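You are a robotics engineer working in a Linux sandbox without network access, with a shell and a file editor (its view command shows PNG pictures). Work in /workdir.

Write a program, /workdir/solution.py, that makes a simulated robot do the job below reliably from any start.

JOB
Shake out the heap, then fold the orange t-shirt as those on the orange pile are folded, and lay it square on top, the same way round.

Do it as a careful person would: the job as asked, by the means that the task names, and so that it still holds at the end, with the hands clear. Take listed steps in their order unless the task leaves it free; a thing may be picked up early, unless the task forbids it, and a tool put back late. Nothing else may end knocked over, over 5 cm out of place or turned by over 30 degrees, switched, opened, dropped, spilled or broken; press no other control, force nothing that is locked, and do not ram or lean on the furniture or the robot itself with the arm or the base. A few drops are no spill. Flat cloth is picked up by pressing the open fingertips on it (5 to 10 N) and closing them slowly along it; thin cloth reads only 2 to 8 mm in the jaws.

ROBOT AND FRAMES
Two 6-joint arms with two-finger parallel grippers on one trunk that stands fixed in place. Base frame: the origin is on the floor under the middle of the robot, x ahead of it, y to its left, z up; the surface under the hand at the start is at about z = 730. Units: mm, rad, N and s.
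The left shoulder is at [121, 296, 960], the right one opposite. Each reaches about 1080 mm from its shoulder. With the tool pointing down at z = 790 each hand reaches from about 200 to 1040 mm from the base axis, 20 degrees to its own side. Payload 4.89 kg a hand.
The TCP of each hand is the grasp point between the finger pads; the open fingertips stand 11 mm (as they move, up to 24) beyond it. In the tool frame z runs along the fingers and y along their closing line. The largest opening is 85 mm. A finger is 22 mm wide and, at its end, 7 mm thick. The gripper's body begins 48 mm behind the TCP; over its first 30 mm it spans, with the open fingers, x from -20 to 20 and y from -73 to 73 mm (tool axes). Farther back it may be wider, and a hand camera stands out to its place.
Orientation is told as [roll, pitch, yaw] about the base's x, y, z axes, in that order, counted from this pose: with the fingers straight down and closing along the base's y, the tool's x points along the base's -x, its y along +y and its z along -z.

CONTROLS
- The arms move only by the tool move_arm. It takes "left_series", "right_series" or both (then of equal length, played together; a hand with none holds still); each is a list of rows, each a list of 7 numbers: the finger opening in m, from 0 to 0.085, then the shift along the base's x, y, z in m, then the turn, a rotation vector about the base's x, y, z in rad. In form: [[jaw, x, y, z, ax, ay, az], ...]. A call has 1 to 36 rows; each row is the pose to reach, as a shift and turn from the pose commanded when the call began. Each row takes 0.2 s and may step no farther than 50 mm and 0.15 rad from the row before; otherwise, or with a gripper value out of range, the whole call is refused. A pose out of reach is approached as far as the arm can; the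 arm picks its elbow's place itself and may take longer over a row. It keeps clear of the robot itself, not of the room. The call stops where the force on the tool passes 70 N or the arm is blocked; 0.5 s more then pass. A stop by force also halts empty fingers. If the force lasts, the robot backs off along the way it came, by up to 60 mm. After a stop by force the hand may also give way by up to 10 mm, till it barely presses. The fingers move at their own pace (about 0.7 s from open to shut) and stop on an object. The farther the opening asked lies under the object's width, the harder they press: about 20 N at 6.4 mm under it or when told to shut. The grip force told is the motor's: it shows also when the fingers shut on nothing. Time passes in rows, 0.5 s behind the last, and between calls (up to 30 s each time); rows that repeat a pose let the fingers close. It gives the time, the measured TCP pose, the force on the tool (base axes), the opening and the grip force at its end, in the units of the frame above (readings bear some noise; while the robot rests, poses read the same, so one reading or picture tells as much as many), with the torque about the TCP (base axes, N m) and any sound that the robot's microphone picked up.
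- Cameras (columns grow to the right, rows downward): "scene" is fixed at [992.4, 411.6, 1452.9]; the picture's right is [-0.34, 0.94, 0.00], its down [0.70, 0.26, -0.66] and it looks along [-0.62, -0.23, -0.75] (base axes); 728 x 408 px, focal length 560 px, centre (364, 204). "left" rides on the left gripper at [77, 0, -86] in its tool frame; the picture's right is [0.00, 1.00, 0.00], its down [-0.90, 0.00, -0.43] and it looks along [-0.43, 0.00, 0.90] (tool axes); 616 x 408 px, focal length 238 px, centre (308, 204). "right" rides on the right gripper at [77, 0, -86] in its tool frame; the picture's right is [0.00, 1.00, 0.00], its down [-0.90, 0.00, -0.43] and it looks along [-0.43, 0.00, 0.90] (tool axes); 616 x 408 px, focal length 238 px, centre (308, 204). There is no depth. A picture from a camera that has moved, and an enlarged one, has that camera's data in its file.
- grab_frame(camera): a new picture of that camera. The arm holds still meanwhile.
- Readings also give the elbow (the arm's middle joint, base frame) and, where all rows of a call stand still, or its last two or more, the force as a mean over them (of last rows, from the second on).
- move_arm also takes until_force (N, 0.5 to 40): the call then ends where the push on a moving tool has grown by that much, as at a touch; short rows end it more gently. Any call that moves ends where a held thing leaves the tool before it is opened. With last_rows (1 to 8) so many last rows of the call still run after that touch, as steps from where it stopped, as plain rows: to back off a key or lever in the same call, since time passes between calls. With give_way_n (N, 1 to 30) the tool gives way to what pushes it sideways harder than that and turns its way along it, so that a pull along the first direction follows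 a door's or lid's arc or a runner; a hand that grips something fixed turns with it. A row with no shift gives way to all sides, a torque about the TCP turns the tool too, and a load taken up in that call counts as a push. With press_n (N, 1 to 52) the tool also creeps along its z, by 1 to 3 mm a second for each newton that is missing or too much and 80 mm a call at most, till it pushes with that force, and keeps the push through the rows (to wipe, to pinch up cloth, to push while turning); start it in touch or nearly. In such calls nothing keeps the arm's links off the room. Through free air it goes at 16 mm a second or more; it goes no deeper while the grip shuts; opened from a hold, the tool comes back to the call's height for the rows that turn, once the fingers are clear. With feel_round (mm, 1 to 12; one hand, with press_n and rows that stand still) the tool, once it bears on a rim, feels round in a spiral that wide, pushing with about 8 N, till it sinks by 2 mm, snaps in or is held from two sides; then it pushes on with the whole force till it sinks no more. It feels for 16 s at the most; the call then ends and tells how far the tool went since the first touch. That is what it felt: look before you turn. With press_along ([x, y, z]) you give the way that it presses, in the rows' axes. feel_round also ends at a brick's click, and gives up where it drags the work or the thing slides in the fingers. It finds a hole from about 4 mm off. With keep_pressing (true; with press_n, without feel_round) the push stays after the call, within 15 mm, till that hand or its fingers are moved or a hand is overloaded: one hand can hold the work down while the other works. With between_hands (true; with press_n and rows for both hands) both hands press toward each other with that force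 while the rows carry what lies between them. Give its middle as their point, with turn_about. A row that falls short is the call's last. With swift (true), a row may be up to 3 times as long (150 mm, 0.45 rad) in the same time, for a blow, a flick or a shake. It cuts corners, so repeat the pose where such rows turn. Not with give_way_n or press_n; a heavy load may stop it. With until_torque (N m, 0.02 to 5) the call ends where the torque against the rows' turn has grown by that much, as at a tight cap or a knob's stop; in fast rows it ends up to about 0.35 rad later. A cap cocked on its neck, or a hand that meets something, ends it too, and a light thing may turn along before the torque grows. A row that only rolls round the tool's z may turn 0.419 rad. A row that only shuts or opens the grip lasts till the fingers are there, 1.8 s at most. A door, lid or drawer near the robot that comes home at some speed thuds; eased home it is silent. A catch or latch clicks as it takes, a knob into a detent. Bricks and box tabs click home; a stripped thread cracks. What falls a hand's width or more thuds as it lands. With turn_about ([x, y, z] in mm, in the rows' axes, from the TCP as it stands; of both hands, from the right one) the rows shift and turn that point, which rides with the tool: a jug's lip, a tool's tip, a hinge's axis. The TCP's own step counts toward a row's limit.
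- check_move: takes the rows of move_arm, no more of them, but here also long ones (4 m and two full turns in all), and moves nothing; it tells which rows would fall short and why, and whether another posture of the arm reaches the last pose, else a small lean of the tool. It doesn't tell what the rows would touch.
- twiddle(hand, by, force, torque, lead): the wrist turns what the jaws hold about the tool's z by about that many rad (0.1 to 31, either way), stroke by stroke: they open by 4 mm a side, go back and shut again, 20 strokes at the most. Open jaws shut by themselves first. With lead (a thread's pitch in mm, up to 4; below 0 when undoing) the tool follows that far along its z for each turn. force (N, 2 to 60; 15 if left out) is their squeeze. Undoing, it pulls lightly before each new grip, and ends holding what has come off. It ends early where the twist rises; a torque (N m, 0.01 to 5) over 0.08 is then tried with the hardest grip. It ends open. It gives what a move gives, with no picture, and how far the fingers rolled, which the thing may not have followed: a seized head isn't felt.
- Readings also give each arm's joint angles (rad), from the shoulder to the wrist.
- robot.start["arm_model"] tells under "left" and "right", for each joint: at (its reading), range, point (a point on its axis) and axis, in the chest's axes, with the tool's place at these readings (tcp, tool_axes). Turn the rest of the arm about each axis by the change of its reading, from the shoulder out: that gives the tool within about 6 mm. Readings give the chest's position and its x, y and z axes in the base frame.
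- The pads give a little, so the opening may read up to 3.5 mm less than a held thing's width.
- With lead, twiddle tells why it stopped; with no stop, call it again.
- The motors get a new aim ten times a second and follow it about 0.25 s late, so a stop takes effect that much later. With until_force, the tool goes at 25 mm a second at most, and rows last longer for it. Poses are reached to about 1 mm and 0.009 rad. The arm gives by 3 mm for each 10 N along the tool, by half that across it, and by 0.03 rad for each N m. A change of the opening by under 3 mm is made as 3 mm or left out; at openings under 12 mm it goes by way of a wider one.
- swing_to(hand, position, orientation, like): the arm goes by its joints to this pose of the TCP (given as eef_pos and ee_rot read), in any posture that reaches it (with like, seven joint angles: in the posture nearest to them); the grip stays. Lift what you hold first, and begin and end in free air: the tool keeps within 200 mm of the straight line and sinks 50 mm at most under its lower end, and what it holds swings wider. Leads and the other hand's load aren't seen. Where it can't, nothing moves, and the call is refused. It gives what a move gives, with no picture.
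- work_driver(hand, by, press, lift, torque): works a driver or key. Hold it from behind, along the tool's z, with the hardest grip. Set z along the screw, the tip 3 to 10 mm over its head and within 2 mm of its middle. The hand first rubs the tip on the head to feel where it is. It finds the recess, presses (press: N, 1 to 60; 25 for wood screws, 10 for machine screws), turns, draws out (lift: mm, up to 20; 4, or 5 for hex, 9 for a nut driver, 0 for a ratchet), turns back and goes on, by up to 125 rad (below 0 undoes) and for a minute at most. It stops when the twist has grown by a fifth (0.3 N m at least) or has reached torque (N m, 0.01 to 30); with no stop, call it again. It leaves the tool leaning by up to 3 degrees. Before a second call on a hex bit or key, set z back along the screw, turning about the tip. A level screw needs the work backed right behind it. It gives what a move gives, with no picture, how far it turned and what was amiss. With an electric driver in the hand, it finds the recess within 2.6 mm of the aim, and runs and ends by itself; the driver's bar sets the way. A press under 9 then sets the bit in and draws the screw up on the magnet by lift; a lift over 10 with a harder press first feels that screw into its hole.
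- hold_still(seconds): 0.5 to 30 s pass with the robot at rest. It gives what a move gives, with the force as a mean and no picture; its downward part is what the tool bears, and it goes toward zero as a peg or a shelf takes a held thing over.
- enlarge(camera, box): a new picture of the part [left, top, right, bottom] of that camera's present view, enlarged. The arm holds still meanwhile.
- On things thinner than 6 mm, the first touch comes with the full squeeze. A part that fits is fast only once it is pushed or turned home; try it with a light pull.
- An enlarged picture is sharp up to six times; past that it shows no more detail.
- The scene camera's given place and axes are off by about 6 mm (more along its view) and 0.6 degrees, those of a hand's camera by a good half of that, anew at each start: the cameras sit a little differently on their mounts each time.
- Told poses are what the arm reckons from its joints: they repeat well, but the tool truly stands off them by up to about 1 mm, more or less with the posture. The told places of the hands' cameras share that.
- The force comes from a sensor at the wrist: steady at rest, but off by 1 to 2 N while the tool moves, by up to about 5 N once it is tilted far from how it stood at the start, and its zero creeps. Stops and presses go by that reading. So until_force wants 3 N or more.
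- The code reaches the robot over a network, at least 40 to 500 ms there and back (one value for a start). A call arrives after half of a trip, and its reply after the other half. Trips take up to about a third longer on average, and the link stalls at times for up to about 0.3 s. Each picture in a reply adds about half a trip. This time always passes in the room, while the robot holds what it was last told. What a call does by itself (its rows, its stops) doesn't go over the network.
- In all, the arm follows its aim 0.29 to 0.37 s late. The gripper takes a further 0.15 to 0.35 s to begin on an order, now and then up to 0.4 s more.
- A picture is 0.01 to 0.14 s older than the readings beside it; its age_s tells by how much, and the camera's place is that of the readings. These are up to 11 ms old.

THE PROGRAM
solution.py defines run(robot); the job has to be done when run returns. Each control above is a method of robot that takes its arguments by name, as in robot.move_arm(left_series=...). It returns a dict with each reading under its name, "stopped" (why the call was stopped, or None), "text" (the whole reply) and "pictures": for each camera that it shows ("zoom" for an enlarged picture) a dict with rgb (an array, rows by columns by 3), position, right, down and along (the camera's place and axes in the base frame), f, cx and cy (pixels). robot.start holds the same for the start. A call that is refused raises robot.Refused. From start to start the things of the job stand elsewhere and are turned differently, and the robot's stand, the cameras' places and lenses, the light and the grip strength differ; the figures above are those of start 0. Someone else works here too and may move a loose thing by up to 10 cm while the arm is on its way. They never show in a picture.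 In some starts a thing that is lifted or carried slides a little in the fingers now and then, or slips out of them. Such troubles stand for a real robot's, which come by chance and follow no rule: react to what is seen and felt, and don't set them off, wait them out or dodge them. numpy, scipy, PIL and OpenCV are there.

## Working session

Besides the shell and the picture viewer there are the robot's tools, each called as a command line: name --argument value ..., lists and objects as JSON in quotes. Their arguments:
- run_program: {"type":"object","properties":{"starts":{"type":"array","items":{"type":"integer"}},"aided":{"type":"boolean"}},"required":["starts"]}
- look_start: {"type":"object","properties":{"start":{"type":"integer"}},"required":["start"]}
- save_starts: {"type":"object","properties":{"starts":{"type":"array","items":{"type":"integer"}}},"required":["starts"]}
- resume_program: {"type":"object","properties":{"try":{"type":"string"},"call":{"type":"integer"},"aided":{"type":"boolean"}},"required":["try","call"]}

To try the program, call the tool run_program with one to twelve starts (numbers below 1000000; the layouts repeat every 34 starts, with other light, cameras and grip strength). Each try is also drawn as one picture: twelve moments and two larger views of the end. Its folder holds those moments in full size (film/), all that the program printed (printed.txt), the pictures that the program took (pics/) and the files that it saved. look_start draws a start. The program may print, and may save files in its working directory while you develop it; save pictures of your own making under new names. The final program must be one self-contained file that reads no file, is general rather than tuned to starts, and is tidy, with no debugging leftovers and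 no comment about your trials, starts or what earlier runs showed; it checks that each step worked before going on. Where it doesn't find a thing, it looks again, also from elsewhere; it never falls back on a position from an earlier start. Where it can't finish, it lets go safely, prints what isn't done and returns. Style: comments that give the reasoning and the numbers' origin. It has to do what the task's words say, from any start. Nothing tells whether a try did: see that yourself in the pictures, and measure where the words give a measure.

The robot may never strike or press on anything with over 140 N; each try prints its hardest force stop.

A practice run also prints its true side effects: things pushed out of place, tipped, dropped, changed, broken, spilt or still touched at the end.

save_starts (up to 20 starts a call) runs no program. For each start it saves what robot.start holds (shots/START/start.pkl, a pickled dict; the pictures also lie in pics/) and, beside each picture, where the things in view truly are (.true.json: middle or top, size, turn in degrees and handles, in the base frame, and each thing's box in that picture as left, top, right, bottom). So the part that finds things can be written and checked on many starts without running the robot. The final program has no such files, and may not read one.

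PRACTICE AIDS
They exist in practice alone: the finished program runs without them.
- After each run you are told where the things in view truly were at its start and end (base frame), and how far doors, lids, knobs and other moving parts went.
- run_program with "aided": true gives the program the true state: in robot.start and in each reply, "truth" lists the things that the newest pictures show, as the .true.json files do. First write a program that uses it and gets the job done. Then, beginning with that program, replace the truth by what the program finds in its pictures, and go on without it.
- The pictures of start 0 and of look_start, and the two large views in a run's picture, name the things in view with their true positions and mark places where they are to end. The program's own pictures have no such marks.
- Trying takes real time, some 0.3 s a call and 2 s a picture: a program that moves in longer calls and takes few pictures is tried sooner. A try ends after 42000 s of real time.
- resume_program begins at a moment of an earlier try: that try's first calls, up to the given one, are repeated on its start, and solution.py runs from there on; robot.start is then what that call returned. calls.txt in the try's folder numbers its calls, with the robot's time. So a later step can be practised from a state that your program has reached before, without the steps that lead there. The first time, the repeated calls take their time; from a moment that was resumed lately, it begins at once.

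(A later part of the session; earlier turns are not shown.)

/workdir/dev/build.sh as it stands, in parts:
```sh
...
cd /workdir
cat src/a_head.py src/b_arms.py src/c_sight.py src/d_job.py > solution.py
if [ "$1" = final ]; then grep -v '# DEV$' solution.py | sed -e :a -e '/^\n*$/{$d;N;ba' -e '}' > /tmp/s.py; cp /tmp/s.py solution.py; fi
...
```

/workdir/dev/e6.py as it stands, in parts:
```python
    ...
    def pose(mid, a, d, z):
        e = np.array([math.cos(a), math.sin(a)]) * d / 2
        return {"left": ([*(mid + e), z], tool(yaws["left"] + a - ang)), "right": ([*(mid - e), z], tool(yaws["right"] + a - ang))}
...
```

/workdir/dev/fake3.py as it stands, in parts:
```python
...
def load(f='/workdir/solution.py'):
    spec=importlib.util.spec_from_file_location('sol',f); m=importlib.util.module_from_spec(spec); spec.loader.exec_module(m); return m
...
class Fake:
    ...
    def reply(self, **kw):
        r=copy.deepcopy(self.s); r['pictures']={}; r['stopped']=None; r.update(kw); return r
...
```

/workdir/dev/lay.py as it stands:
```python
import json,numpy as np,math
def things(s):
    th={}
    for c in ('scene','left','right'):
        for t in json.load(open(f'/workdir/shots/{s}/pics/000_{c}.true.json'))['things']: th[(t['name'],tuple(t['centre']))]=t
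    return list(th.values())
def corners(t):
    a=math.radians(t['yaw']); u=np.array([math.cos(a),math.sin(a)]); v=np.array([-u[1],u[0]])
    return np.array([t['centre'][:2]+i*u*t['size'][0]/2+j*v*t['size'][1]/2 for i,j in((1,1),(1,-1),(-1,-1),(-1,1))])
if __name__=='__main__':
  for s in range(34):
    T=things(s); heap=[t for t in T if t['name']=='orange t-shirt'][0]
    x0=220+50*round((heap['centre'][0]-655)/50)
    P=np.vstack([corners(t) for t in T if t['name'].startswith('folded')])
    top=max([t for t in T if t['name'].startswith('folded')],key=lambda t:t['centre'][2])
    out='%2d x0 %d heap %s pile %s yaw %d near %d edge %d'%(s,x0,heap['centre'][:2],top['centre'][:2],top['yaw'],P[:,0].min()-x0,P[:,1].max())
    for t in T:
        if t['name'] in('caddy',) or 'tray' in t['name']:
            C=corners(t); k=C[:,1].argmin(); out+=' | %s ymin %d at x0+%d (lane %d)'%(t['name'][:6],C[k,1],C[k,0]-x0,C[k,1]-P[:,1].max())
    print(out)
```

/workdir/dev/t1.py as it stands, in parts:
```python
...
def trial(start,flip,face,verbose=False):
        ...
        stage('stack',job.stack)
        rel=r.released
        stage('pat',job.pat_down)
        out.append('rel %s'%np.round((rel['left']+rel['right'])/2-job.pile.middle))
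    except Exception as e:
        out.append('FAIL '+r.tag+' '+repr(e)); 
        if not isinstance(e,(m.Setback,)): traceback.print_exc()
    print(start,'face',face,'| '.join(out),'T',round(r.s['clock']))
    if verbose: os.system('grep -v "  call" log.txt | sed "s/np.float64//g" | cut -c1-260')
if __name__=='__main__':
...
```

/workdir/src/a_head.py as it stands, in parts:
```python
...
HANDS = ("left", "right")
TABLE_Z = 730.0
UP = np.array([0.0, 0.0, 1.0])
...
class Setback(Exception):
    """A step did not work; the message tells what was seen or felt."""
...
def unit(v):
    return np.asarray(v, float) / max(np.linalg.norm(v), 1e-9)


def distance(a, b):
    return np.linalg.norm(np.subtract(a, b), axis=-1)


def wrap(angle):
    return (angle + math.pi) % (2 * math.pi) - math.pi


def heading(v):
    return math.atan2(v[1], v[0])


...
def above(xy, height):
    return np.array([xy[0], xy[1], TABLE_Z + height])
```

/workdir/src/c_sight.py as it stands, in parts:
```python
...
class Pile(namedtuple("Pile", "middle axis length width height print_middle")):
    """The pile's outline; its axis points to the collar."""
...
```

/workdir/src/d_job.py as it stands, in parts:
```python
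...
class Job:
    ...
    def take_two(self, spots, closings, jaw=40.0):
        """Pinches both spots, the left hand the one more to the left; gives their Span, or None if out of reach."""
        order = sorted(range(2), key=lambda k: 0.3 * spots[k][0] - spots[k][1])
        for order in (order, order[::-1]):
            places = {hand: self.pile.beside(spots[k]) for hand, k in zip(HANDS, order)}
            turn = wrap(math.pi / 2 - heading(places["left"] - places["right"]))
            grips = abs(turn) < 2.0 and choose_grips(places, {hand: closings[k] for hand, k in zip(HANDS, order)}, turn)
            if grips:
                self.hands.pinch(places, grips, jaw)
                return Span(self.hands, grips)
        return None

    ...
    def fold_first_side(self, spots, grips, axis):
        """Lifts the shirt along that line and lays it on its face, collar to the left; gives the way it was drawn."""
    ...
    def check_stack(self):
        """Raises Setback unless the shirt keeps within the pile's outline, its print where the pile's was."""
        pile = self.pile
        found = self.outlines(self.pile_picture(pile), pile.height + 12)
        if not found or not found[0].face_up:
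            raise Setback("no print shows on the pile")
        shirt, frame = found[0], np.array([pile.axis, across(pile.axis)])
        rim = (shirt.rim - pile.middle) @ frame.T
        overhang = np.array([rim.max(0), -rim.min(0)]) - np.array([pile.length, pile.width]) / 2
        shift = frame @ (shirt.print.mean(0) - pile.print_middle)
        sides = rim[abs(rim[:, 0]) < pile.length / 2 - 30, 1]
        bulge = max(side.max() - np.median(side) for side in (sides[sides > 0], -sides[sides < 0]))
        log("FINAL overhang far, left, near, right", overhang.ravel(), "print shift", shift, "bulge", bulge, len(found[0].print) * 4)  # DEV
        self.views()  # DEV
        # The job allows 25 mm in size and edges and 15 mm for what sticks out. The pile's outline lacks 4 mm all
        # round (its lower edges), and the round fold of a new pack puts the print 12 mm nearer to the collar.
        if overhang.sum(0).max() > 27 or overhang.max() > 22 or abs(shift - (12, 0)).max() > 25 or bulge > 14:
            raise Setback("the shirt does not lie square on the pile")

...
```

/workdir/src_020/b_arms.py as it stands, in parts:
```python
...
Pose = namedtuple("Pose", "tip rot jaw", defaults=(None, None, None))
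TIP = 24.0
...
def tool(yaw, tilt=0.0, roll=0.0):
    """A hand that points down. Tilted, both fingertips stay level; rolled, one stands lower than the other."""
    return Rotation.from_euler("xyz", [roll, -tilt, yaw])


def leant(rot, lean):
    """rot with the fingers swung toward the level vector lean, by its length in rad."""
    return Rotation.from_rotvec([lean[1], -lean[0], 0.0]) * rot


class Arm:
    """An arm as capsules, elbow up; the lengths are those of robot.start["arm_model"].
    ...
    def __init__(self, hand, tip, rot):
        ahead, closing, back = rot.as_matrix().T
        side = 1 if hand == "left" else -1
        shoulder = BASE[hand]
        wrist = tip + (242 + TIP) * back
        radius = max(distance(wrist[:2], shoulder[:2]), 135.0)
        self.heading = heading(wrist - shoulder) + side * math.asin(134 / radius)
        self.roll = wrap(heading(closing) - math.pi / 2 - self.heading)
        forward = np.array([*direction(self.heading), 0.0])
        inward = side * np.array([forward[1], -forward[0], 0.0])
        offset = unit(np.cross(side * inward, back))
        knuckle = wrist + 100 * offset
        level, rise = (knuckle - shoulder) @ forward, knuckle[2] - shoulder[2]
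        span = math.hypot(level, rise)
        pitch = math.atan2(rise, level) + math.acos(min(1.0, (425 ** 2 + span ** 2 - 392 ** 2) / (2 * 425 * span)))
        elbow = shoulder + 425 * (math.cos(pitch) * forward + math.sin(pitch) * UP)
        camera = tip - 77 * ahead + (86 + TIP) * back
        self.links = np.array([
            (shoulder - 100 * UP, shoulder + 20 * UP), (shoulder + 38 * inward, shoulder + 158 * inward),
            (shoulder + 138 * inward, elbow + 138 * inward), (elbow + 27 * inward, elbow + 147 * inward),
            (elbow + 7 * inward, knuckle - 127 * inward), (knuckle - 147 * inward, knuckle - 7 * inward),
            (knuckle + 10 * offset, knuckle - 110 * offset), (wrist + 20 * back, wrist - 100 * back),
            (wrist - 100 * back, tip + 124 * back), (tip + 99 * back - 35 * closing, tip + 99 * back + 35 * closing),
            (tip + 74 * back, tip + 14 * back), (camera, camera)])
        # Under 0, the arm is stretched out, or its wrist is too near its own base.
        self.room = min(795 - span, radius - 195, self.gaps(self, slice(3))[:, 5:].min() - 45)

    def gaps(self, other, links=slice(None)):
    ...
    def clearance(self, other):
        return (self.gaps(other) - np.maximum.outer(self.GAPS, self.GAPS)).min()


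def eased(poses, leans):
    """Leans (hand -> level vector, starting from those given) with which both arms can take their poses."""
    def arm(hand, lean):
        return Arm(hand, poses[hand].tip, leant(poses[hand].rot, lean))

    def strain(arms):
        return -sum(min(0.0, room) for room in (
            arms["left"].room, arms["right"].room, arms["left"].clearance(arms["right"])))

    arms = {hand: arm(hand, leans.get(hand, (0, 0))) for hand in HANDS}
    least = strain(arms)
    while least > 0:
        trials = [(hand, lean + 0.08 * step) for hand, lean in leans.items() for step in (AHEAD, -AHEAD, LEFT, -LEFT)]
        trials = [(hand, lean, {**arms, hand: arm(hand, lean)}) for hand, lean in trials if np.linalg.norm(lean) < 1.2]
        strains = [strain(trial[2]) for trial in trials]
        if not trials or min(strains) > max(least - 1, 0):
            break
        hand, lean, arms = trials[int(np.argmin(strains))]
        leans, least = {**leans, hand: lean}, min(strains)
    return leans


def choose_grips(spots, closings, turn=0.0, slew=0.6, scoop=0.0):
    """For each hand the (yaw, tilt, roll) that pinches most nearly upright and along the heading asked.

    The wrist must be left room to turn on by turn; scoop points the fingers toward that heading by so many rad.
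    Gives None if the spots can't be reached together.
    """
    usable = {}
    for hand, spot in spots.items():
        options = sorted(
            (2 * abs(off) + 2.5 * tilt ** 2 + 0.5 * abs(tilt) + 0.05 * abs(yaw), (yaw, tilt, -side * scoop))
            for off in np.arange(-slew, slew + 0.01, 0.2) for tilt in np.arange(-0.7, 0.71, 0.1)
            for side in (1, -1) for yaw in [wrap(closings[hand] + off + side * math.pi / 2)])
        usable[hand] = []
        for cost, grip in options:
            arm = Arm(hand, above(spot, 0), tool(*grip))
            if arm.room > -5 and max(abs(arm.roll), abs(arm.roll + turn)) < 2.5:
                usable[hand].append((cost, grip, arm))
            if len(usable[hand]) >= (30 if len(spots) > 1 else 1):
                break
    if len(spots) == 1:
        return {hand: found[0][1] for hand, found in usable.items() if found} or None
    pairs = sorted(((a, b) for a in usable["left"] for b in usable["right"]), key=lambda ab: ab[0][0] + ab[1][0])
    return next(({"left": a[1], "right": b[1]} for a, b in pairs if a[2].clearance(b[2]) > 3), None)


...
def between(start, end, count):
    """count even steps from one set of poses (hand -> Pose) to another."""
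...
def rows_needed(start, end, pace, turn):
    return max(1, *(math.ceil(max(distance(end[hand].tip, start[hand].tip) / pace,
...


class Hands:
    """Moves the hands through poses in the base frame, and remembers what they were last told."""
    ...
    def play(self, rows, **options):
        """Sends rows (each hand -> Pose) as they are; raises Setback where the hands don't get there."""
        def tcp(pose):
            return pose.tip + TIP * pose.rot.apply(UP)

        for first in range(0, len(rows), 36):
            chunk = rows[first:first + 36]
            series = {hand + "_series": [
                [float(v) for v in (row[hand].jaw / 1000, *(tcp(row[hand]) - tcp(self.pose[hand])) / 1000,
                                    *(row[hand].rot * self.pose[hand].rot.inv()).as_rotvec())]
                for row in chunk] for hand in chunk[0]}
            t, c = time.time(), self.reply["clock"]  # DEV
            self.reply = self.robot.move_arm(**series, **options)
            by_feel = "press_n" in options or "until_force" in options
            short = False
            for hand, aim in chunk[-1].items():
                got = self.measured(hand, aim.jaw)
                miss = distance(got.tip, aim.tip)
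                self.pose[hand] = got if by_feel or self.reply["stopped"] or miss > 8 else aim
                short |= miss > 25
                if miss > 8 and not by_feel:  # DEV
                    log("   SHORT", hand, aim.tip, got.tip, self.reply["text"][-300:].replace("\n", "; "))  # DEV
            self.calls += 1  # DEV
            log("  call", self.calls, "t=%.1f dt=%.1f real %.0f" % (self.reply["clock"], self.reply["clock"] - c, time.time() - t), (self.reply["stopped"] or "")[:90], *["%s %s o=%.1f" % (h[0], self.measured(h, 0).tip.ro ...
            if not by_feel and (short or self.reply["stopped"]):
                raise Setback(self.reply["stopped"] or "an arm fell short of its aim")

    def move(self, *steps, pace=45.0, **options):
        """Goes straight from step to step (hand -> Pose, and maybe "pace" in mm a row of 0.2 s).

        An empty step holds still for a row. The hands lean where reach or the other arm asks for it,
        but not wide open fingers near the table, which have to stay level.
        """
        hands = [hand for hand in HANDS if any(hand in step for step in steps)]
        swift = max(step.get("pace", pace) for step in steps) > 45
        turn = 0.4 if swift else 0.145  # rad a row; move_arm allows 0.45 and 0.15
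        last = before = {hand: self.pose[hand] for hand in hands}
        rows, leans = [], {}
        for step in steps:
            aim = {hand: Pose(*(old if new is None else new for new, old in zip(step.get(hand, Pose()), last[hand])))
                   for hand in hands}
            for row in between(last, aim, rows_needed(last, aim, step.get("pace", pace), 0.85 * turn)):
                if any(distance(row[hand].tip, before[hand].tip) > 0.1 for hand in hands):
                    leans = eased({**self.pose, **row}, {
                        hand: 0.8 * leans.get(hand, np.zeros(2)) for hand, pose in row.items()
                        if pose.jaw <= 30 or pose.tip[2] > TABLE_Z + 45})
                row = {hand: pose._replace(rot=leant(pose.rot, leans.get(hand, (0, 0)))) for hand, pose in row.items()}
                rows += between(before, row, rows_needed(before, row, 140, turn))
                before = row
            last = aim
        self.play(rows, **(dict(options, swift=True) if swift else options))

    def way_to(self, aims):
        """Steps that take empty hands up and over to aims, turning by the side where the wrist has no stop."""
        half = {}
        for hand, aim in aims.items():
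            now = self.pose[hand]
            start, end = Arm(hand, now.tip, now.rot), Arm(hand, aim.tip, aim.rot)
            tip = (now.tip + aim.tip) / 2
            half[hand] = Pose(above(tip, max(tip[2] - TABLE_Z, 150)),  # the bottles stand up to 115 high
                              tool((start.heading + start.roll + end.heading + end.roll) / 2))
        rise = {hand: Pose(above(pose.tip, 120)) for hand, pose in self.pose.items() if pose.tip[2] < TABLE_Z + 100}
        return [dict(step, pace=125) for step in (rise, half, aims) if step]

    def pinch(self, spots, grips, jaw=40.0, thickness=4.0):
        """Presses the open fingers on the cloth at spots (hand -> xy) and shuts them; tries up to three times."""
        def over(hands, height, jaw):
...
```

```bash
cd /workdir && ls runs/022_start239 | head -30; tail -n 14 runs/022_start239/calls.txt | cut -c1-700; grep -n -B8 -A2 "SHORT left \[330" runs/022_start239/log.txt | sed 's/np.float64//g' | cut -c1-420 | head -30
```

```text
calls.txt
film
film.png
hang14.pkl
log.txt
p01.pkl
p02.pkl
p03.pkl
p04.pkl
p05.pkl
p06.pkl
p07.pkl
p08.pkl
p09.pkl
p10.pkl
p11.pkl
p12.pkl
p13.pkl
p14.pkl
p15.pkl
p16.pkl
p17.pkl
p18.pkl
p19.pkl
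p20.pkl
p21.pkl
p22.pkl
p23.pkl
p24.pkl
p25.pkl
174 453.2 s move_arm
175 455.5 s move_arm
176 455.6 s enlarge
177 459.1 s move_arm
178 463.0 s move_arm
179 468.1 s move_arm
180 472.4 s move_arm
181 474.5 s move_arm
182 476.4 s move_arm
183 478.4 s move_arm
184 479.3 s move_arm
185 480.9 s move_arm
186 481.8 s move_arm
187 483.4 s move_arm
235-picture 26 [([[726.0, 530.0, 732.0], [727.0, 223.0, 751.0], [428.0, 230.0, 731.0], [414.0, 551.0, 732.0]], [318.0, 378.0, 732.0], 0.9, 766.0)]
236-look: area 137356.0 print 168 wall 682.0
237-hem [730.0, 218.0] [720.0, 530.0] collar [299.2, 378.4] misfit 2.9 length 425.8 False off 0.0 True
238-HEM True
239-  call 177 t=459.1 dt=3.6 real 22  l [712.0, 516.0, 737.0] o=38.4 r [721.0, 230.0, 738.0] o=37.2
240-  call 178 t=463.0 dt=3.9 real 134  l [713.0, 516.0, 733.0] o=3.1 r [721.0, 233.0, 733.0] o=2.3 [1.8, 0.2, 7.1] [1.1, 0.8, 6.0]
241-  call 179 t=468.1 dt=5.1 real 121  l [836.0, 549.0, 1189.0] o=3.1 r [837.0, 259.0, 1187.0] o=2.3
242-  call 180 t=472.4 dt=4.3 real 59  l [379.0, 549.0, 740.0] o=3.1 r [380.0, 259.0, 739.0] o=2.3
243:   SHORT left [330.0, 548.8, 798.0] [338.2, 548.8, 777.1] 731, 0.0, 1.531, 2.433, 1.876, 2.691]; right_elbow: [178.1, -162.0, 1276.1]; left joints allow a turn about the tool's z of: [0.0, -6.109]; right joints allow a turn about the tool's z of: [0.349, -5.76]; chest position: [-0.0, -0.1, 960.2]; chest axes: [[1.0, 0.0, 0.0], [0.0, 1.0, 0.0], [0.0, 0.0, 1.0]]
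244-  call 181 t=474.5 dt=2.1 real 27  l [338.0, 549.0, 777.0] o=30.0 r [330.0, 258.0, 794.0] o=30.4
245-   SHORT left [547.0, 581.9, 1237.7] [339.8, 548.2, 789.0] 618, 0.0, 1.628, 2.56, 1.803, 2.684]; right_elbow: [166.9, -198.1, 1306.0]; left joints allow a turn about the tool's z of: [0.0, -6.109]; right joints allow a turn about the tool's z of: [0.349, -5.585]; chest position: [-0.0, -0.1, 960.2]; chest axes: [[1.0, 0.0, 0.0], [0.0, 1.0, 0.0], [0.0, 0.0, 1.0]]
```

```bash
cd /workdir && cat dev/fake3.py; python3 - <<'E'
import pickle
s=pickle.load(open('shots/1/start.pkl','rb'))
for h in ('left','right'):
    m=s['arm_model'][h]
    print(h, m if not isinstance(m,dict) else {k:v for k,v in m.items()})
E
```

```text
"""Stand-in robot with a crude renderer: checks rows for legality, reach and arm clearance."""
import sys, pickle, json, os, math, time, numpy as np, importlib.util, copy, cv2
from scipy.spatial.transform import Rotation as Rot
sys.path.insert(0,'/workdir/dev')
import lay
def load(f='/workdir/solution.py'):
    spec=importlib.util.spec_from_file_location('sol',f); m=importlib.util.module_from_spec(spec); spec.loader.exec_module(m); return m
TEE=[(0,156),(253,156),(245,195),(325,238),(386,130),(427,48),(419,25),(417,0),(419,-25),(427,-48),(386,-130),(325,-238),(245,-195),(253,-156),(0,-156)]
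def place(poly,o,u):
    u=np.array(u,float); u/=np.linalg.norm(u); v=np.array([-u[1],u[0]])
    return np.array([np.array(o)+a*u+b*v for a,b in poly])
PRINT=[(260,45),(330,45),(330,-45),(260,-45)]
class Fake:
    class Refused(Exception): pass
    def __init__(self, start, sol):
        self.start = pickle.load(open(f'/workdir/shots/{start}/start.pkl','rb'))
        self.T=lay.things(start)
        heap=[t for t in self.T if t['name']=='orange t-shirt'][0]
        self.x0=220+50*round((heap['centre'][0]-655)/50)
        self.shirt=[(np.array(heap['corners'])[:,:2],10,(220,120,60))]
        self.s={k:copy.deepcopy(v) for k,v in self.start.items() if k!='pictures'}
        self.sol=sol; self.n=0; self.tag=''; self.released=None; self.problems=[]; self.verbose=True
    def reply(self, **kw):
        r=copy.deepcopy(self.s); r['pictures']={}; r['stopped']=None; r.update(kw); return r
    def move_arm(self, left_series=None, right_series=None, swift=False, **kw):
        self.n+=1
        S={'left':left_series,'right':right_series}; n=len(left_series or right_series)
        assert 1<=n<=36
        if left_series and right_series: assert len(left_series)==len(right_series)
        p0={h:np.array(self.s[h+'_eef_pos']) for h in S}; r0={h:Rot.from_euler('xyz',self.s[h+'_ee_rot']) for h in S}
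        pp={h:np.zeros(3) for h in S}; pr={h:Rot.identity() for h in S}; prev={}; msgs=[]
        rel={}
        for i in range(n):
            A={}
            for h,ser in S.items():
                if ser:
                    row=ser[i]; assert 0<=row[0]<=0.085+1e-9,row
                    p=np.array(row[1:4])*1000; r=Rot.from_rotvec(row[4:])
                    assert np.linalg.norm(p-pp[h])<=(150 if swift else 50),('step',np.linalg.norm(p-pp[h]))
                    assert (r*pr[h].inv()).magnitude()<=(0.45 if swift else 0.15),('turn',(r*pr[h].inv()).magnitude())
                    pp[h],pr[h]=p,r
                R=pr[h]*r0[h]; tip=p0[h]+pp[h]-24*R.apply([0,0,1.]); a=A[h]=self.sol.Arm(h,tip,R)
                if ser and i==0 and self.s[h+'_opening']==4 and ser[0][0]>0.01: rel[h]=tip[:2]
                if ser and (a.room<-8 or abs(a.roll)>2.95 or abs(a.roll-prev.get(h,a.roll))>2): msgs.append(('REACH',h,i,tip.round().tolist(),round(a.room),round(a.roll,2)))
                prev[h]=a.roll
                if ser: self.maxlean=max(getattr(self,'maxlean',0),math.acos(min(1,R.apply([0,0,1.])[2])))
            c=A['left'].clearance(A['right'])
            if c<-5:
                G=A['left'].gaps(A['right'])-np.maximum.outer(a.GAPS,a.GAPS)
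                msgs.append(('HIT',i,round(c),[int(k) for k in np.unravel_index(G.argmin(),G.shape)],A['left'].links[10,1].round().tolist(),A['right'].links[10,1].round().tolist()))
        if rel: self.released=rel
        if msgs:
            self.problems.append((self.tag,msgs))
            if self.verbose: print('   !!',self.tag,'call',self.n,len(msgs),'of',n,'rows;',msgs[0],msgs[len(msgs)//2] if len(msgs)>2 else '')
        for h,ser in S.items():
            if ser:
                if 'until_force' in kw:
                    pp[h]=np.array([0,0,772+24-p0[h][2]]) if pp[h][2]<-50 else pp[h]*0.3
                if 'press_n' in kw: pp[h]=pp[h]-[0,0,8]
                self.s[h+'_eef_pos']=list((p0[h]+pp[h]).round(1)); self.s[h+'_ee_rot']=list((pr[h]*r0[h]).as_euler('xyz')); self.s[h+'_opening']=max(ser[-1][0]*1000,4 if 'press_n' in kw or self.s[h+'_opening']==4 else 0)
        self.s['clock']+=n*0.2+0.8
        return self.reply()
    def render(self,box):
        R=Rot.from_euler('xyz',self.s['left_ee_rot']); M=R.as_matrix()@np.diag([-1,1,-1.])
        pos=np.array(self.s['left_eef_pos'])+M@[77,0,-86]
        k=616/(box[2]-box[0])
        c=dict(position=pos,right=M@[0,1,0],down=M@[-.903,0,-.43],along=M@[-.43,0,.903],f=238*k,cx=(308-box[0])*k,cy=(204-box[1])*k)
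        im=np.zeros((408,616,3),np.uint8); im[:]=(110,80,55)
        def fill(P,h,col):
            r=np.c_[P,np.full(len(P),730+h)]-pos; z=r@c['along']
            cv2.fillPoly(im,[(np.c_[c['cx']-.5+c['f']*(r@c['right'])/z,c['cy']-.5+c['f']*(r@c['down'])/z]*16).round().astype(np.int32)],col,cv2.LINE_AA,4)
        pile=sorted([t for t in self.T if t['name'].startswith('folded')],key=lambda t:t['centre'][2])
        yr=pile[0]['centre'][1]-150
        fill(np.array([(self.x0,yr),(self.x0+900,yr),(self.x0+900,1100),(self.x0,1100)]),0,(150,150,150))
        for t in self.T:
            if t['name']=='caddy': fill(lay.corners(t),20,(20,20,20))
        for t in pile: fill(lay.corners(dict(t,size=[180,215])),t['centre'][2]-730+8,(220,120,60))
        a=math.radians(t['yaw']+90); fill(place([(-60,45),(10,45),(10,-45),(-60,-45)],t['centre'][:2],(math.cos(a),math.sin(a))),42,(235,235,230))
        for P,h,col in self.shirt: fill(np.array(P),h,col)
        c['rgb']=im
        return c
    def grab_frame(self, camera):
        self.n+=1
        return self.reply(pictures={camera:{'rgb':None}})
    def enlarge(self,camera,box):
        self.n+=1
        return self.reply(pictures={'zoom':self.render(box)})
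    def put(self,poly,o,u,face=False,h=5):
        self.shirt=[(place(poly,o,u),h,(220,120,60))]+([(place(PRINT,o,u),h,(235,235,230))] if face else [])
left {'at': [-0.69796, -0.18605, 0.0, 1.98339, 1.79734, 1.57062, -0.69761], 'range': [[-2.96706, 2.96706], [-1.65806, 1.95477], [0.0, 0.0], [0.03491, 2.86234], [-1.15192, 4.76475], [-2.96706, 2.96706], [-3.05433, 3.05433]], 'point': [[60.0, 420.0, 0.0], [148.7, 314.3, 0.0], [148.7, 314.3, 0.0], [4.3, 364.1, 417.7], [296.9, 609.6, 329.6], [378.5, 512.3, 329.6], [455.2, 576.6, 229.6]], 'axis': [[0.0, 0.0, -1.0], [-0.6427, 0.7661, 0.0], [0.0, 0.0, 0.0], [-0.6427, 0.7661, 0.0], [0.6427, -0.7661, 0.0], [0.7661, 0.6427, 0.0], [-0.0001, 0.0002, 1.0]], 'slides': [False, False, False, False, False, False, False], 'tcp': [455.2, 576.6, 87.6], 'tool_axes': [[-1.0, -0.0005, -0.0001], [-0.0005, 1.0, -0.0002], [0.0001, -0.0002, -1.0]]}
right {'at': [0.53669, 0.41137, 0.0, 1.25105, 1.66365, 1.57027, 0.53617], 'range': [[-2.96706, 2.96706], [-1.65806, 1.95477], [0.0, 0.0], [0.03491, 2.86234], [-1.15192, 4.76475], [-2.96706, 2.96706], [-3.05433, 3.05433]], 'point': [[60.0, -420.0, 0.0], [-10.5, -301.4, 0.0], [-10.5, -301.4, 0.0], [202.5, -327.1, 389.5], [538.0, -127.5, 353.7], [473.0, -18.4, 353.7], [559.1, 32.8, 253.8]], 'axis': [[0.0, 0.0, 1.0], [-0.5113, 0.8594, 0.0], [0.0, 0.0, 0.0], [-0.5113, 0.8594, 0.0], [0.5113, -0.8594, 0.0], [-0.8594, -0.5113, -0.0012], [0.0008, 0.0011, -1.0]], 'slides': [False, False, False, False, False, False, False], 'tcp': [559.2, 33.0, 111.7], 'tool_axes': [[-1.0, -0.0005, -0.0008], [-0.0005, 1.0, 0.001], [0.0008, 0.0011, -1.0]]}
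```

```bash
cd /workdir && grep -B7 -A1 -m2 "SHORT left" runs/022_start266/log.txt | sed 's/np.float64//g' | cut -c1-470; grep -h survey runs/022_start266/log.txt | cut -c1-300; grep -h -i "meet\|short" runs/022_start266/printed.txt runs/022_start266/calls.txt | head; ls runs/022_start266; cat dev/feas.py | head -40
```

```text
picture 9 [([[739.0, 261.0, 738.0], [733.0, 562.0, 735.0], [433.0, 565.0, 734.0], [436.0, 253.0, 731.0]], [311.0, 417.0, 732.0], 0.9, 764.0)]
look: area 136140.0 print 6164 wall 692.0
hem [738.0, 264.0] [734.0, 564.0] collar [303.1, 418.4] misfit 1.0 length 433.0 True off 2.0 True
CREASE {'left': array([333.00770742, 337.13792153]), 'right': array([714.04832769, 332.22876331])} {'left': ((0.008407346410206795), (-1.1102230246251565e-16), -0.0), 'right': ((0.21333254329414553), (0.4999999999999998), -0.0)}
  call 45 t=109.0 dt=3.1 real 16  l [331.0, 338.0, 738.0] o=40.0 r [709.0, 331.0, 742.0] o=40.5
  call 46 t=115.5 dt=6.5 real 191  l [332.0, 338.0, 732.0] o=3.9 r [715.0, 332.0, 737.0] o=4.8 [0.5, 0.0, 9.6] [0.5, -1.3, 8.6]
  call 47 t=120.3 dt=4.8 real 136  l [276.0, 644.0, 1083.0] o=3.9 r [276.0, 253.0, 1079.0] o=3.9
   SHORT left [660.0, 644.2, 743.0] [285.0, 643.7, 1043.3] m would meet the other arm; short by 14.0 mm and 0.017 rad); left joints allow a turn about the tool's z of: [0.175, -5.76]; right joints allow a turn about the tool's z of: [0.698, -5.236]; chest position: [0.1, -0.2, 960.1]; chest axes: [[1.0, 0.0, 0.0001], [0.0, 1.0, 0.0002], [-0.0001, -0.0002, 1.0]]
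   SHORT right [660.0, 252.8, 743.0] [281.7, 252.4, 1053.7] m would meet the other arm; short by 14.0 mm and 0.017 rad); left joints allow a turn about the tool's z of: [0.175, -5.76]; right joints allow a turn about the tool's z of: [0.698, -5.236]; chest position: [0.1, -0.2, 960.1]; chest axes: [[1.0, 0.0, 0.0001], [0.0, 1.0, 0.0002], [-0.0001, -0.0002, 1.0]]
--
picture 21 [([[729.0, 249.0, 732.0], [734.0, 557.0, 735.0], [427.0, 572.0, 731.0], [387.0, 231.0, 732.0]], [311.0, 414.0, 732.0], 0.92, 765.0)]
look: area 138844.0 print 6284 wall 692.0
hem [732.0, 250.0] [730.0, 562.0] collar [301.6, 411.9] misfit 1.5 length 429.4 True off 1.0 True
CREASE {'left': array([326.8143494 , 329.26863985]), 'right': array([710.02267268, 324.39254993])} {'left': ((-0.04159265358979347), (-1.1102230246251565e-16), -0.0), 'right': ((0.006410168610311295), (0.5999999999999999), -0.0)}
  call 138 t=382.7 dt=3.2 real 17  l [325.0, 331.0, 737.0] o=39.6 r [705.0, 324.0, 742.0] o=40.7
  call 139 t=389.3 dt=6.6 real 177  l [327.0, 331.0, 732.0] o=3.7 r [711.0, 324.0, 739.0] o=4.4 [0.3, 1.7, 8.9] [0.7, -1.4, 9.1]
  call 140 t=394.1 dt=4.8 real 143  l [275.0, 645.0, 1083.0] o=3.2 r [276.0, 253.0, 1079.0] o=2.8
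   SHORT left [660.0, 645.6, 743.0] [285.1, 644.8, 1042.7] rm would meet the other arm; short by 15.0 mm and 0.017 rad); left joints allow a turn about the tool's z of: [0.175, -5.76]; right joints allow a turn about the tool's z of: [0.524, -5.585]; chest position: [0.1, 0.1, 960.1]; chest axes: [[1.0, 0.0, -0.0001], [0.0, 1.0, -0.0001], [0.0001, 0.0001, 1.0]]
   SHORT right [660.0, 252.8, 743.0] [281.4, 252.6, 1054.2] rm would meet the other arm; short by 15.0 mm and 0.017 rad); left joints allow a turn about the tool's z of: [0.175, -5.76]; right joints allow a turn about the tool's z of: [0.524, -5.585]; chest position: [0.1, 0.1, 960.1]; chest axes: [[1.0, 0.0, -0.0001], [0.0, 1.0, -0.0001], [0.0001, 0.0001, 1.0]]
survey 217.0 -205.0 Pile(middle=array([591.72015381,  71.74320984]), axis=array([0.91281824, 0.40836608]), length=np.float64(222.2774584875092), width=np.float64(178.94261230632208), height=np.float64(40.100047999983985), print_middle=array([545.4163522 ,  52.67169811])) 198.8
Starting over: an arm fell short of its aim
Starting over: an arm fell short of its aim
calls.txt
film
film.png
log.txt
p01.pkl
p02.pkl
p03.pkl
p04.pkl
p05.pkl
p06.pkl
p07.pkl
p08.pkl
p09.pkl
p10.pkl
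p11.pkl
p12.pkl
p13.pkl
p14.pkl
p15.pkl
p16.pkl
p17.pkl
p18.pkl
p19.pkl
p20.pkl
p21.pkl
p22.pkl
p23.pkl
p24.pkl
p25.pkl
p26.pkl
p27.pkl
p28.pkl
p29.pkl
p30.pkl
p31.pkl
p32.pkl
p33.pkl
p34.pkl
pics
printed.txt
solution.py
import sys; sys.path.insert(0,'/workdir/dev')
from caps2 import *
names=list(body('left',[500,400,800],tool(0)))
need=np.full((12,12),12.0)
for i,n in enumerate(names):
    for j,m in enumerate(names):
        if 'elbow' in (n,m): need[i,j]=80 if n==m else 48
        elif {n,m}&{'upper','sh','base','w1','fore'}: need[i,j]=40
def own(h,p,r):
    B=body(h,p,r); G=gaps(B,B)
    return min(G[:3,5:8].min()-45,G[:3,8:].min()-45,arm_slack(h,p,r)[0]-15),B
def cands(h,p,close,tmax=0.8):
    out=[]
    for fl in (0,math.pi):
        yaw=wrap(close-math.pi/2+fl)
        for t in np.arange(-tmax,tmax+.01,0.1):
            r=tool(yaw,t); q=np.array(p,float)-r.apply([0,0,-1.])*24
            if abs(wrap(yaw-arm_slack(h,q,r)[1]))>2.8: continue
            m,B=own(h,q,r)
            if m>0: out.append((yaw,t,B))
    return out
def pair(pl,pr,cl,cr):
    best=None
    L,R=cands('left',pl,cl),cands('right',pr,cr)
    for c,a,b in sorted([(a[1]**2+b[1]**2,a,b) for a in L for b in R],key=lambda x:x[0]):
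        G=gaps(a[2],b[2])-need
        if G.min()>0: return 'L yaw %.1f tilt %.1f  R yaw %.1f tilt %.1f  margin %d'%(a[0],a[1],b[0],b[1],G.min())
        if best is None or G.min()>best[0]: best=(G.min(),np.unravel_index(G.argmin(),G.shape))
    return 'NO %d %d %s'%(len(L),len(R),best and (round(best[0]),names[best[1][0]],names[best[1][1]]))
if __name__=='__main__':
  X,Y=0,math.pi/2
  for e in (40,140,205):
    print('e',e)
    y=e+165
    print(' crease collar near',pair([360,y,730],[770,y,730],Y,Y))
    print(' crease collar far ',pair([760,y,730],[350,y,730],Y,Y))
    for xc in (520,570):
      for yy,z in ((e+35,730),(e+35,950),(e+225,750)):
        print(' half',xc,yy,z,'Lnear',pair([xc-62,yy,z],[xc+62,yy,z],Y,Y),'| Lfar',pair([xc+62,yy,z],[xc-62,yy,z],Y,Y))
        print('    closing x     ','Lnear',pair([xc-62,yy,z],[xc+62,yy,z],X,X),'| Lfar',pair([xc+62,yy,z],[xc-62,yy,z],X,X))
```

```bash
cd /workdir && cat > dev/c1.py <<'E'
import sys; sys.path.insert(0,'/workdir/dev')
import fake3 as F, os, numpy as np, math
from scipy.spatial.transform import Rotation as Rot
m=F.load()
os.makedirs('/tmp/fkc',exist_ok=True); os.chdir('/tmp/fkc')
r=F.Fake(28,m); job=m.Job(r); job.mode=None
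job.near=217.; job.wall=692.
job.pile=m.Pile(np.array([591.7,71.7]),np.array([0.9128,0.408]),222.3,178.9,40.,np.array([545.,52.]))
orig=job.hands.play
def exact(a,rot):
    ahead,closing,back=rot.as_matrix().T
    off=m.unit(a.links[6,0]-a.links[6,1])
    return math.atan2(np.cross(-off,ahead)@back,-off@ahead)
def play(rows,**kw):
    print('call',kw)
    for row in rows:
        P={**job.hands.pose,**row}
        A={h:m.Arm(h,P[h].tip,P[h].rot) for h in m.HANDS}
        G=A['left'].gaps(A['right']); k=np.unravel_index((G-np.maximum.outer(A['left'].GAPS,A['left'].GAPS)).argmin(),G.shape)
        print('  ',*['%s %s lean %s roll %.2f/%.2f room %.0f'%(h[0],P[h].tip.round().astype(int).tolist(),(-P[h].rot.apply(m.UP)[:2]).round(2).tolist(),A[h].roll,exact(A[h],P[h].rot),A[h].room) for h in m.HANDS],'clear %.0f gap %.0f'%(A['left'].clearance(A['right']),G[k]),[int(x) for x in k])
    orig(rows,**kw)
spots={'left':np.array([333.,337]),'right':np.array([714.,332])}
grips={'left':(0.008,0,0),'right':(0.213,0.5,0)}
if len(sys.argv)>1: grips=m.choose_grips(spots,{'left':-math.pi/2,'right':-math.pi/2},-math.pi/2,0.4); print(grips)
job.hands.pinch(spots,grips); job.hands.pinch=lambda *a:None
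job.hands.play=play
job.fold_first_side(spots,grips,np.array([-1.,0.0]))
E
python3 dev/c1.py | cut -c1-200 | head -42
```

```text
call {'swift': True}
   l [331, 337, 751] lean [-0.0, -0.0] roll -0.19/-0.19 room 4 r [713, 331, 753] lean [0.24, 0.28] roll -0.49/-0.53 room 1 clear 168 gap 208 [6, 5]
   l [329, 337, 770] lean [-0.0, -0.0] roll -0.19/-0.19 room 9 r [715, 331, 770] lean [0.15, 0.42] roll -0.39/-0.49 room 10 clear 208 gap 248 [6, 5]
   l [329, 337, 825] lean [-0.0, -0.0] roll -0.19/-0.19 room 38 r [715, 331, 825] lean [0.2, 0.34] roll -0.43/-0.50 room 0 clear 187 gap 227 [6, 5]
   l [329, 337, 880] lean [-0.0, -0.0] roll -0.19/-0.19 room 50 r [715, 331, 880] lean [0.24, 0.35] roll -0.43/-0.50 room 1 clear 183 gap 223 [6, 5]
   l [325, 388, 925] lean [-0.0, -0.0] roll -0.59/-0.59 room 58 r [696, 309, 925] lean [0.19, 0.28] roll -0.64/-0.69 room 1 clear 212 gap 252 [6, 5]
   l [321, 438, 970] lean [-0.0, -0.0] roll -0.99/-0.99 room 67 r [677, 286, 970] lean [0.23, 0.22] roll -0.85/-0.88 room 14 clear 220 gap 268 [2, 3]
   l [331, 483, 1015] lean [-0.0, -0.0] roll -1.31/-1.31 room 83 r [644, 269, 1015] lean [0.19, 0.18] roll -1.07/-1.09 room 14 clear 190 gap 238 [3, 3]
   l [341, 528, 1060] lean [-0.0, -0.0] roll -1.60/-1.60 room 105 r [612, 252, 1060] lean [0.15, 0.14] roll -1.29/-1.29 room 12 clear 166 gap 214 [3, 3]
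   l [360, 562, 1090] lean [-0.0, -0.0] roll -1.82/-1.82 room 137 r [569, 246, 1090] lean [0.12, 0.12] roll -1.52/-1.52 room 15 clear 168 gap 216 [3, 3]
   l [380, 597, 1119] lean [-0.0, -0.0] roll -2.04/-2.04 room 170 r [526, 239, 1119] lean [0.1, 0.09] roll -1.74/-1.74 room 17 clear 187 gap 235 [3, 3]
   l [405, 618, 1119] lean [-0.0, -0.0] roll -2.22/-2.22 room 203 r [478, 246, 1119] lean [0.08, 0.07] roll -1.99/-1.99 room 27 clear 160 gap 208 [3, 6]
   l [430, 639, 1119] lean [-0.0, -0.0] roll -2.40/-2.40 room 235 r [430, 253, 1119] lean [0.06, 0.06] roll -2.24/-2.24 room 37 clear 111 gap 159 [3, 6]
   l [430, 639, 1119] lean [-0.0, -0.0] roll -2.40/-2.40 room 235 r [430, 253, 1119] lean [0.06, 0.06] roll -2.24/-2.24 room 37 clear 111 gap 159 [3, 6]
   l [430, 639, 1049] lean [-0.0, -0.0] roll -2.40/-2.40 room 224 r [430, 253, 1049] lean [0.05, 0.05] roll -2.24/-2.24 room 68 clear 121 gap 169 [3, 6]
   l [430, 639, 1119] lean [-0.0, -0.0] roll -2.40/-2.40 room 235 r [430, 253, 1119] lean [0.04, 0.04] roll -2.24/-2.24 room 28 clear 114 gap 162 [3, 6]
   l [430, 639, 1119] lean [-0.0, -0.0] roll -2.40/-2.40 room 235 r [430, 253, 1119] lean [0.04, 0.04] roll -2.24/-2.24 room 28 clear 114 gap 162 [3, 6]
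   l [353, 639, 1102] lean [-0.0, -0.0] roll -2.57/-2.57 room 171 r [353, 253, 1102] lean [0.03, 0.03] roll -2.32/-2.32 room 63 clear 45 gap 93 [3, 6]
   l [276, 639, 1084] lean [-0.0, -0.0] roll -2.79/-2.79 room 112 r [276, 253, 1084] lean [-0.21, 0.02] roll -2.33/-2.33 room 71 clear 3 gap 51 [3, 6]
   l [276, 639, 1084] lean [-0.0, -0.0] roll -2.79/-2.79 room 112 r [276, 253, 1084] lean [-0.21, 0.02] roll -2.33/-2.33 room 71 clear 3 gap 51 [3, 6]
   l [276, 639, 1084] lean [-0.0, -0.0] roll -2.79/-2.79 room 112 r [276, 253, 1084] lean [-0.21, 0.02] roll -2.33/-2.33 room 71 clear 3 gap 51 [3, 6]
call {'swift': True}
   l [286, 639, 1044] lean [-0.0, -0.0] roll -2.76/-2.76 room 119 r [286, 253, 1044] lean [-0.16, -0.0] roll -2.35/-2.34 room 87 clear 3 gap 51 [3, 6]
   l [324, 639, 1011] lean [-0.06, -0.0] roll -2.60/-2.60 room 160 r [324, 253, 1011] lean [-0.18, 0.0] roll -2.29/-2.29 room 87 clear 58 gap 98 [1, 10]
   l [362, 639, 977] lean [-0.11, -0.0] roll -2.47/-2.47 room 189 r [362, 253, 977] lean [-0.21, 0.0] roll -2.24/-2.24 room 82 clear 84 gap 124 [1, 10]
   l [401, 639, 943] lean [-0.17, -0.0] roll -2.37/-2.36 room 197 r [401, 253, 943] lean [-0.25, 0.0] roll -2.19/-2.18 room 72 clear 123 gap 163 [1, 9]
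   l [439, 639, 910] lean [-0.22, -0.0] roll -2.29/-2.28 room 209 r [439, 253, 910] lean [-0.29, 0.0] roll -2.14/-2.13 room 57 clear 160 gap 200 [1, 9]
   l [478, 639, 876] lean [-0.28, -0.0] roll -2.22/-2.20 room 222 r [478, 253, 876] lean [-0.33, -0.0] roll -2.10/-2.08 room 37 clear 204 gap 244 [1, 9]
   l [516, 639, 842] lean [-0.33, 0.0] roll -2.16/-2.13 room 235 r [516, 253, 842] lean [-0.37, 0.0] roll -2.05/-2.03 room 13 clear 213 gap 253 [5, 11]
   l [555, 639, 809] lean [-0.38, -0.0] roll -2.11/-2.08 room 244 r [555, 253, 809] lean [-0.34, -0.0] roll -2.03/-2.02 room 0 clear 216 gap 256 [5, 11]
   l [593, 639, 775] lean [-0.43, 0.0] roll -2.07/-2.03 room 208 r [593, 253, 775] lean [-0.25, 0.07] roll -1.99/-1.98 room 13 clear 224 gap 264 [5, 11]
   l [615, 639, 764] lean [-0.43, 0.0] roll -2.05/-2.01 room 188 r [615, 253, 764] lean [-0.21, 0.06] roll -1.99/-1.99 room 3 clear 225 gap 265 [5, 11]
   l [638, 639, 754] lean [-0.43, 0.0] roll -2.04/-2.00 room 168 r [638, 253, 754] lean [-0.1, 0.05] roll -2.01/-2.01 room 8 clear 226 gap 266 [5, 11]
   l [660, 639, 743] lean [-0.43, 0.0] roll -2.02/-1.98 room 148 r [660, 253, 743] lean [-0.01, 0.04] roll -2.02/-2.02 room 8 clear 224 gap 272 [1, 3]
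call {}
   l [660, 639, 743] lean [-0.43, 0.0] roll -2.02/-1.98 room 148 r [660, 253, 743] lean [-0.01, 0.04] roll -2.02/-2.02 room 8 clear 224 gap 272 [1, 3]
   l [675, 639, 745] lean [-0.43, 0.0] roll -2.01/-1.97 room 133 r [675, 253, 745] lean [0.07, 0.04] roll -2.02/-2.02 room 13 clear 224 gap 272 [3, 7]
   l [690, 639, 747] lean [-0.43, 0.0] roll -2.00/-1.97 room 118 r [690, 253, 747] lean [0.13, 0.04] roll -2.02/-2.02 room 14 clear 213 gap 261 [3, 7]
   l [700, 639, 772] lean [-0.43, 0.0] roll -2.00/-1.96 room 105 r [700, 253, 772] lean [0.18, 0.04] roll -2.02/-2.01 room 14 clear 199 gap 247 [3, 7]
   l [710, 639, 798] lean [-0.43, 0.0] roll -1.99/-1.96 room 92 r [710, 253, 798] lean [0.22, 0.04] roll -2.02/-2.01 room 12 clear 187 gap 235 [3, 7]
```

```bash
cd /workdir && cp -r src src_022 && python3 - <<'E'
import re
p='src/b_arms.py'; s=open(p).read()
def rep(a,b):
    global s
    assert s.count(a)==1,(s.count(a),a)
    s=s.replace(a,b)
rep("""        self.roll = wrap(heading(closing) - math.pi / 2 - self.heading)
""","")
rep("""        knuckle = wrist + 100 * offset
""","""        self.roll = math.atan2(offset @ closing, -offset @ ahead)  # the last joint, which stops at +-3.05
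        knuckle = wrist + 100 * offset
""")
rep("""        # Under 0, the arm is stretched out, or its wrist is too near its own base.
        self.room = min(795 - span, radius - 195, self.gaps(self, slice(3))[:, 5:].min() - 45)
""","""        # Under 0, the arm is stretched out, or its wrist is too near its own base or its stop.
        self.room = min(795 - span, radius - 195, self.gaps(self, slice(3))[:, 5:].min() - 45,
                        150 * (2.92 - abs(self.roll)))
""")
rep("""def eased(poses, leans):
    \"\"\"Leans (hand -> level vector, starting from those given) with which both arms can take their poses.\"\"\"
""","""def eased(poses, leans, margin):
    \"\"\"Leans (hand -> level vector, starting from those given) that leave both arms margin to spare at their poses.\"\"\"
""")
rep("return -sum(min(0.0, room) for room in (","return -sum(min(0.0, room - margin) for room in (")
rep("""def choose_grips(spots, closings, turn=0.0, slew=0.6, scoop=0.0):""","""def choose_grips(spots, closings, turn=0.0, slew=0.6, scoop=0.0, least_yaw=-math.inf):""")
rep("""    The wrist must be left room to turn on by turn; scoop points the fingers toward that heading by so many rad.
    Gives None if the spots can't be reached together.
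""","""    The wrist must be left room to turn on by turn, to no less than least_yaw; scoop points the fingers toward that
    heading by so many rad. Gives None if the spots can't be reached together.
""")
rep("""            if arm.room > -5 and max(abs(arm.roll), abs(arm.roll + turn)) < 2.5:
""","""            turned = arm.roll + turn
            if arm.room > -5 and max(abs(arm.roll), abs(turned)) < 2.5 and arm.heading + turned > least_yaw:
""")
rep('''"""Sends rows (each hand -> Pose) as they are; raises Setback where the hands don't get there."""''',
    '''"""Sends rows (each hand -> Pose) as they are; tells whether the arms could follow them to the end."""''')
rep("""            if not by_feel and (short or self.reply["stopped"]):
                raise Setback(self.reply["stopped"] or "an arm fell short of its aim")
""","""            if self.reply["stopped"] and not by_feel:
                raise Setback(self.reply["stopped"])
            if short and not by_feel:
                return False
        return True
""")
a=s.index("    def move(self, *steps"); b=s.index("    def way_to(")
s=s[:a]+'''    def move(self, *steps, pace=45.0, **options):
        """Goes straight from step to step (hand -> Pose, and maybe "pace" in mm a row of 0.2 s).

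        An empty step holds still for a row. The robot ends a call at a row that it can't reach; the rest of the
        way is then taken with more room to spare.
        """
        hands = [hand for hand in HANDS if any(hand in step for step in steps)]
        swift = max(step.get("pace", pace) for step in steps) > 45
        stride, turn = (140, 0.4) if swift else (46, 0.145)  # a row's limits, a little under those of move_arm
        path = [{hand: self.pose[hand] for hand in hands}]
        for step in steps:
            last = path[-1]
            aim = {hand: Pose(*(old if new is None else new for new, old in zip(step.get(hand, Pose()), last[hand])))
                   for hand in hands}
            path += between(last, aim, rows_needed(last, aim, step.get("pace", pace), 0.85 * turn))
        path = path[1:]
        for margin in (0, 20, 40):
            if self.play(self.leaning(path, stride, turn, margin), **(dict(options, swift=True) if swift else options)):
                return
            path = path[np.argmin([sum(distance(row[hand].tip, self.pose[hand].tip) for hand in row) for row in path]):]
        raise Setback("an arm fell short of its aim")

    def leaning(self, path, stride, turn, margin):
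        """The path with the hands leant where reach or the other arm asks for it.

        Wide open fingers near the table are left as they are, since they have to stay level.
        """
        rows, leans, before = [], {}, {hand: self.pose[hand] for hand in path[0]}
        for row in path:
            if any(distance(pose.tip, before[hand].tip) > 0.1 for hand, pose in row.items()):
                free = {hand: 0.8 * leans.get(hand, np.zeros(2)) for hand, pose in row.items()
                        if pose.jaw <= 30 or pose.tip[2] > TABLE_Z + 45}
                leans = eased({**self.pose, **row}, free, margin)
            row = {hand: pose._replace(rot=leant(pose.rot, leans.get(hand, (0, 0)))) for hand, pose in row.items()}
            rows += between(before, row, rows_needed(before, row, stride, turn))
            before = row
        return rows

'''+s[b:]
open(p,'w').write(s)
p='src/d_job.py'; s=open(p).read()
s=re.sub(r"MODES = \{.*\}  # DEV","MODES = {}  # DEV",s)
rep("""            grips = abs(turn) < 2.0 and choose_grips(places, {hand: closings[k] for hand, k in zip(HANDS, order)}, turn)
            if grips:
""","""            headings = {hand: closings[k] for hand, k in zip(HANDS, order)}
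            # Where a lay ends near the robot, the left arm heads up to 1.65 rad, and its wrist must not run out.
            grips = abs(turn) < 2.0 and choose_grips(places, headings, turn, least_yaw=-1.2)
            if grips:
""")
rep("or bulge > 14:","or bulge > 11:")
open(p,'w').write(s)
E
bash dev/build.sh && python3 - <<'E'
import sys; sys.path.insert(0,'/workdir/dev')
import fake3 as F, numpy as np, math
m=F.load()
for h,tip in (('left',[439,456,1000]),('right',[560,-4,1000])):
    for yaw in (0,1,-1.5):
        a=m.Arm(h,np.array(tip,float),m.tool(yaw)); print(h,yaw,round(a.roll,3),round(m.wrap(yaw-a.heading),3))
E
cat src/a_head.py src/b_arms.py > /tmp/lib.py; cat > /tmp/exp.py <<'E'

def run(robot):
    H = Hands(robot)
    rng = np.random.default_rng(int(robot.start["right_eef_pos"][0]))
    out = []
    def tcp(p): return p.tip + TIP * p.rot.apply(UP)
    for yl, yr in ((-1.57, -1.57), (0.0, 0.0), (1.57, 1.57)):
        base = {"left": Pose(above((430, 600), 330), tool(yl), 0), "right": Pose(above((430, 220), 330), tool(yr), 0)}
        H.move(*H.way_to(base))
        n = 0
        while n < 110:
            x, z, y, gap = rng.uniform(230, 380), rng.uniform(120, 500), rng.uniform(480, 660), rng.uniform(290, 470)
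            P = {"left": Pose(above((x, y), z), leant(tool(yl), rng.normal(0, 0.15, 2)), 0),
                 "right": Pose(above((x, y - gap), z), leant(tool(yr), rng.normal(0, 0.2, 2)), 0)}
            A = {h: Arm(h, P[h].tip, P[h].rot) for h in HANDS}
            c = A["left"].clearance(A["right"])
            if min(a.room for a in A.values()) < 5 or not -30 < c < 45:
                continue
            n += 1
            series = {h + "_series": [[0.0, *map(float, (tcp(P[h]) - tcp(H.pose[h])) / 1000), *map(float, (P[h].rot * H.pose[h].rot.inv()).as_rotvec())]] for h in HANDS}
            try:
                r = robot.check_move(**series)
            except robot.Refused as e:
                print("refused", e); continue
            out.append(({h: (P[h].tip, P[h].rot.as_rotvec()) for h in HANDS}, c, r["text"]))
    pickle.dump(out, open("checks.pkl", "wb"))
    # into the wrist's stop, and out again
    base = {"left": Pose(above((430, 549), 100), leant(tool(-1.65), (0.45, 0)), 30), "right": Pose(above((430, 259), 100), leant(tool(-1.65), (0.45, 0)), 30)}
    H.move(*H.way_to(base))
    aim = {h: p._replace(tip=p.tip - [130, 0, 30]) for h, p in base.items()}
    print("play into stop:", H.play(between(dict(H.pose), aim, 6)), H.reply["left_joint angles"], Arm("left", H.pose["left"].tip, H.pose["left"].rot).roll)
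    print(H.reply["text"])
    park = {"left": Pose(above((420, 640), 350), tool(0.0), 40), "right": Pose(above((350, -320), 250), tool(0.5), 40)}
    try:
        H.move(*H.way_to(park)); print("got out", H.reply["left_eef_pos"], H.reply["right_eef_pos"])
    except Setback as e:
        print("stuck", e)
    # the same way by move
    H.move(*H.way_to(base))
    try:
        H.move(aim, pace=30); print("move by stop", H.reply["left_joint angles"], H.reply["left_eef_pos"])
    except Setback as e:
        print("setback", e)
    H.move(*H.way_to(park))
    # the start of the first fold
    def at(x, h, lean=0): return {"left": Pose(above((x, 644), h), leant(tool(-1.57), (lean, 0)), 0), "right": Pose(above((x, 253), h), leant(tool(-1.37), (lean, 0)), 0)}
    for x in (276, 240):
        H.move(*H.way_to(at(430, 389)))
        try:
            H.move(at(x, 354), {}, {}, pace=85)
            H.move(at(x + 10, 314), at(593, 145, -0.45), dict(at(660, 113, -0.45), pace=30), pace=55)
            print("lay ok", x, H.reply["left_eef_pos"])
        except Setback as e:
            print("setback", x, e)
E
cat /tmp/lib.py /tmp/exp.py > solution.py; python3 -m py_compile solution.py
```

```text
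1121 solution.py
left 0 -0.454 -0.454
left 1 0.546 0.546
left -1.5 -1.954 -1.954
right 0 -0.486 -0.486
right 1 0.514 0.514
right -1.5 -1.986 -1.986
```

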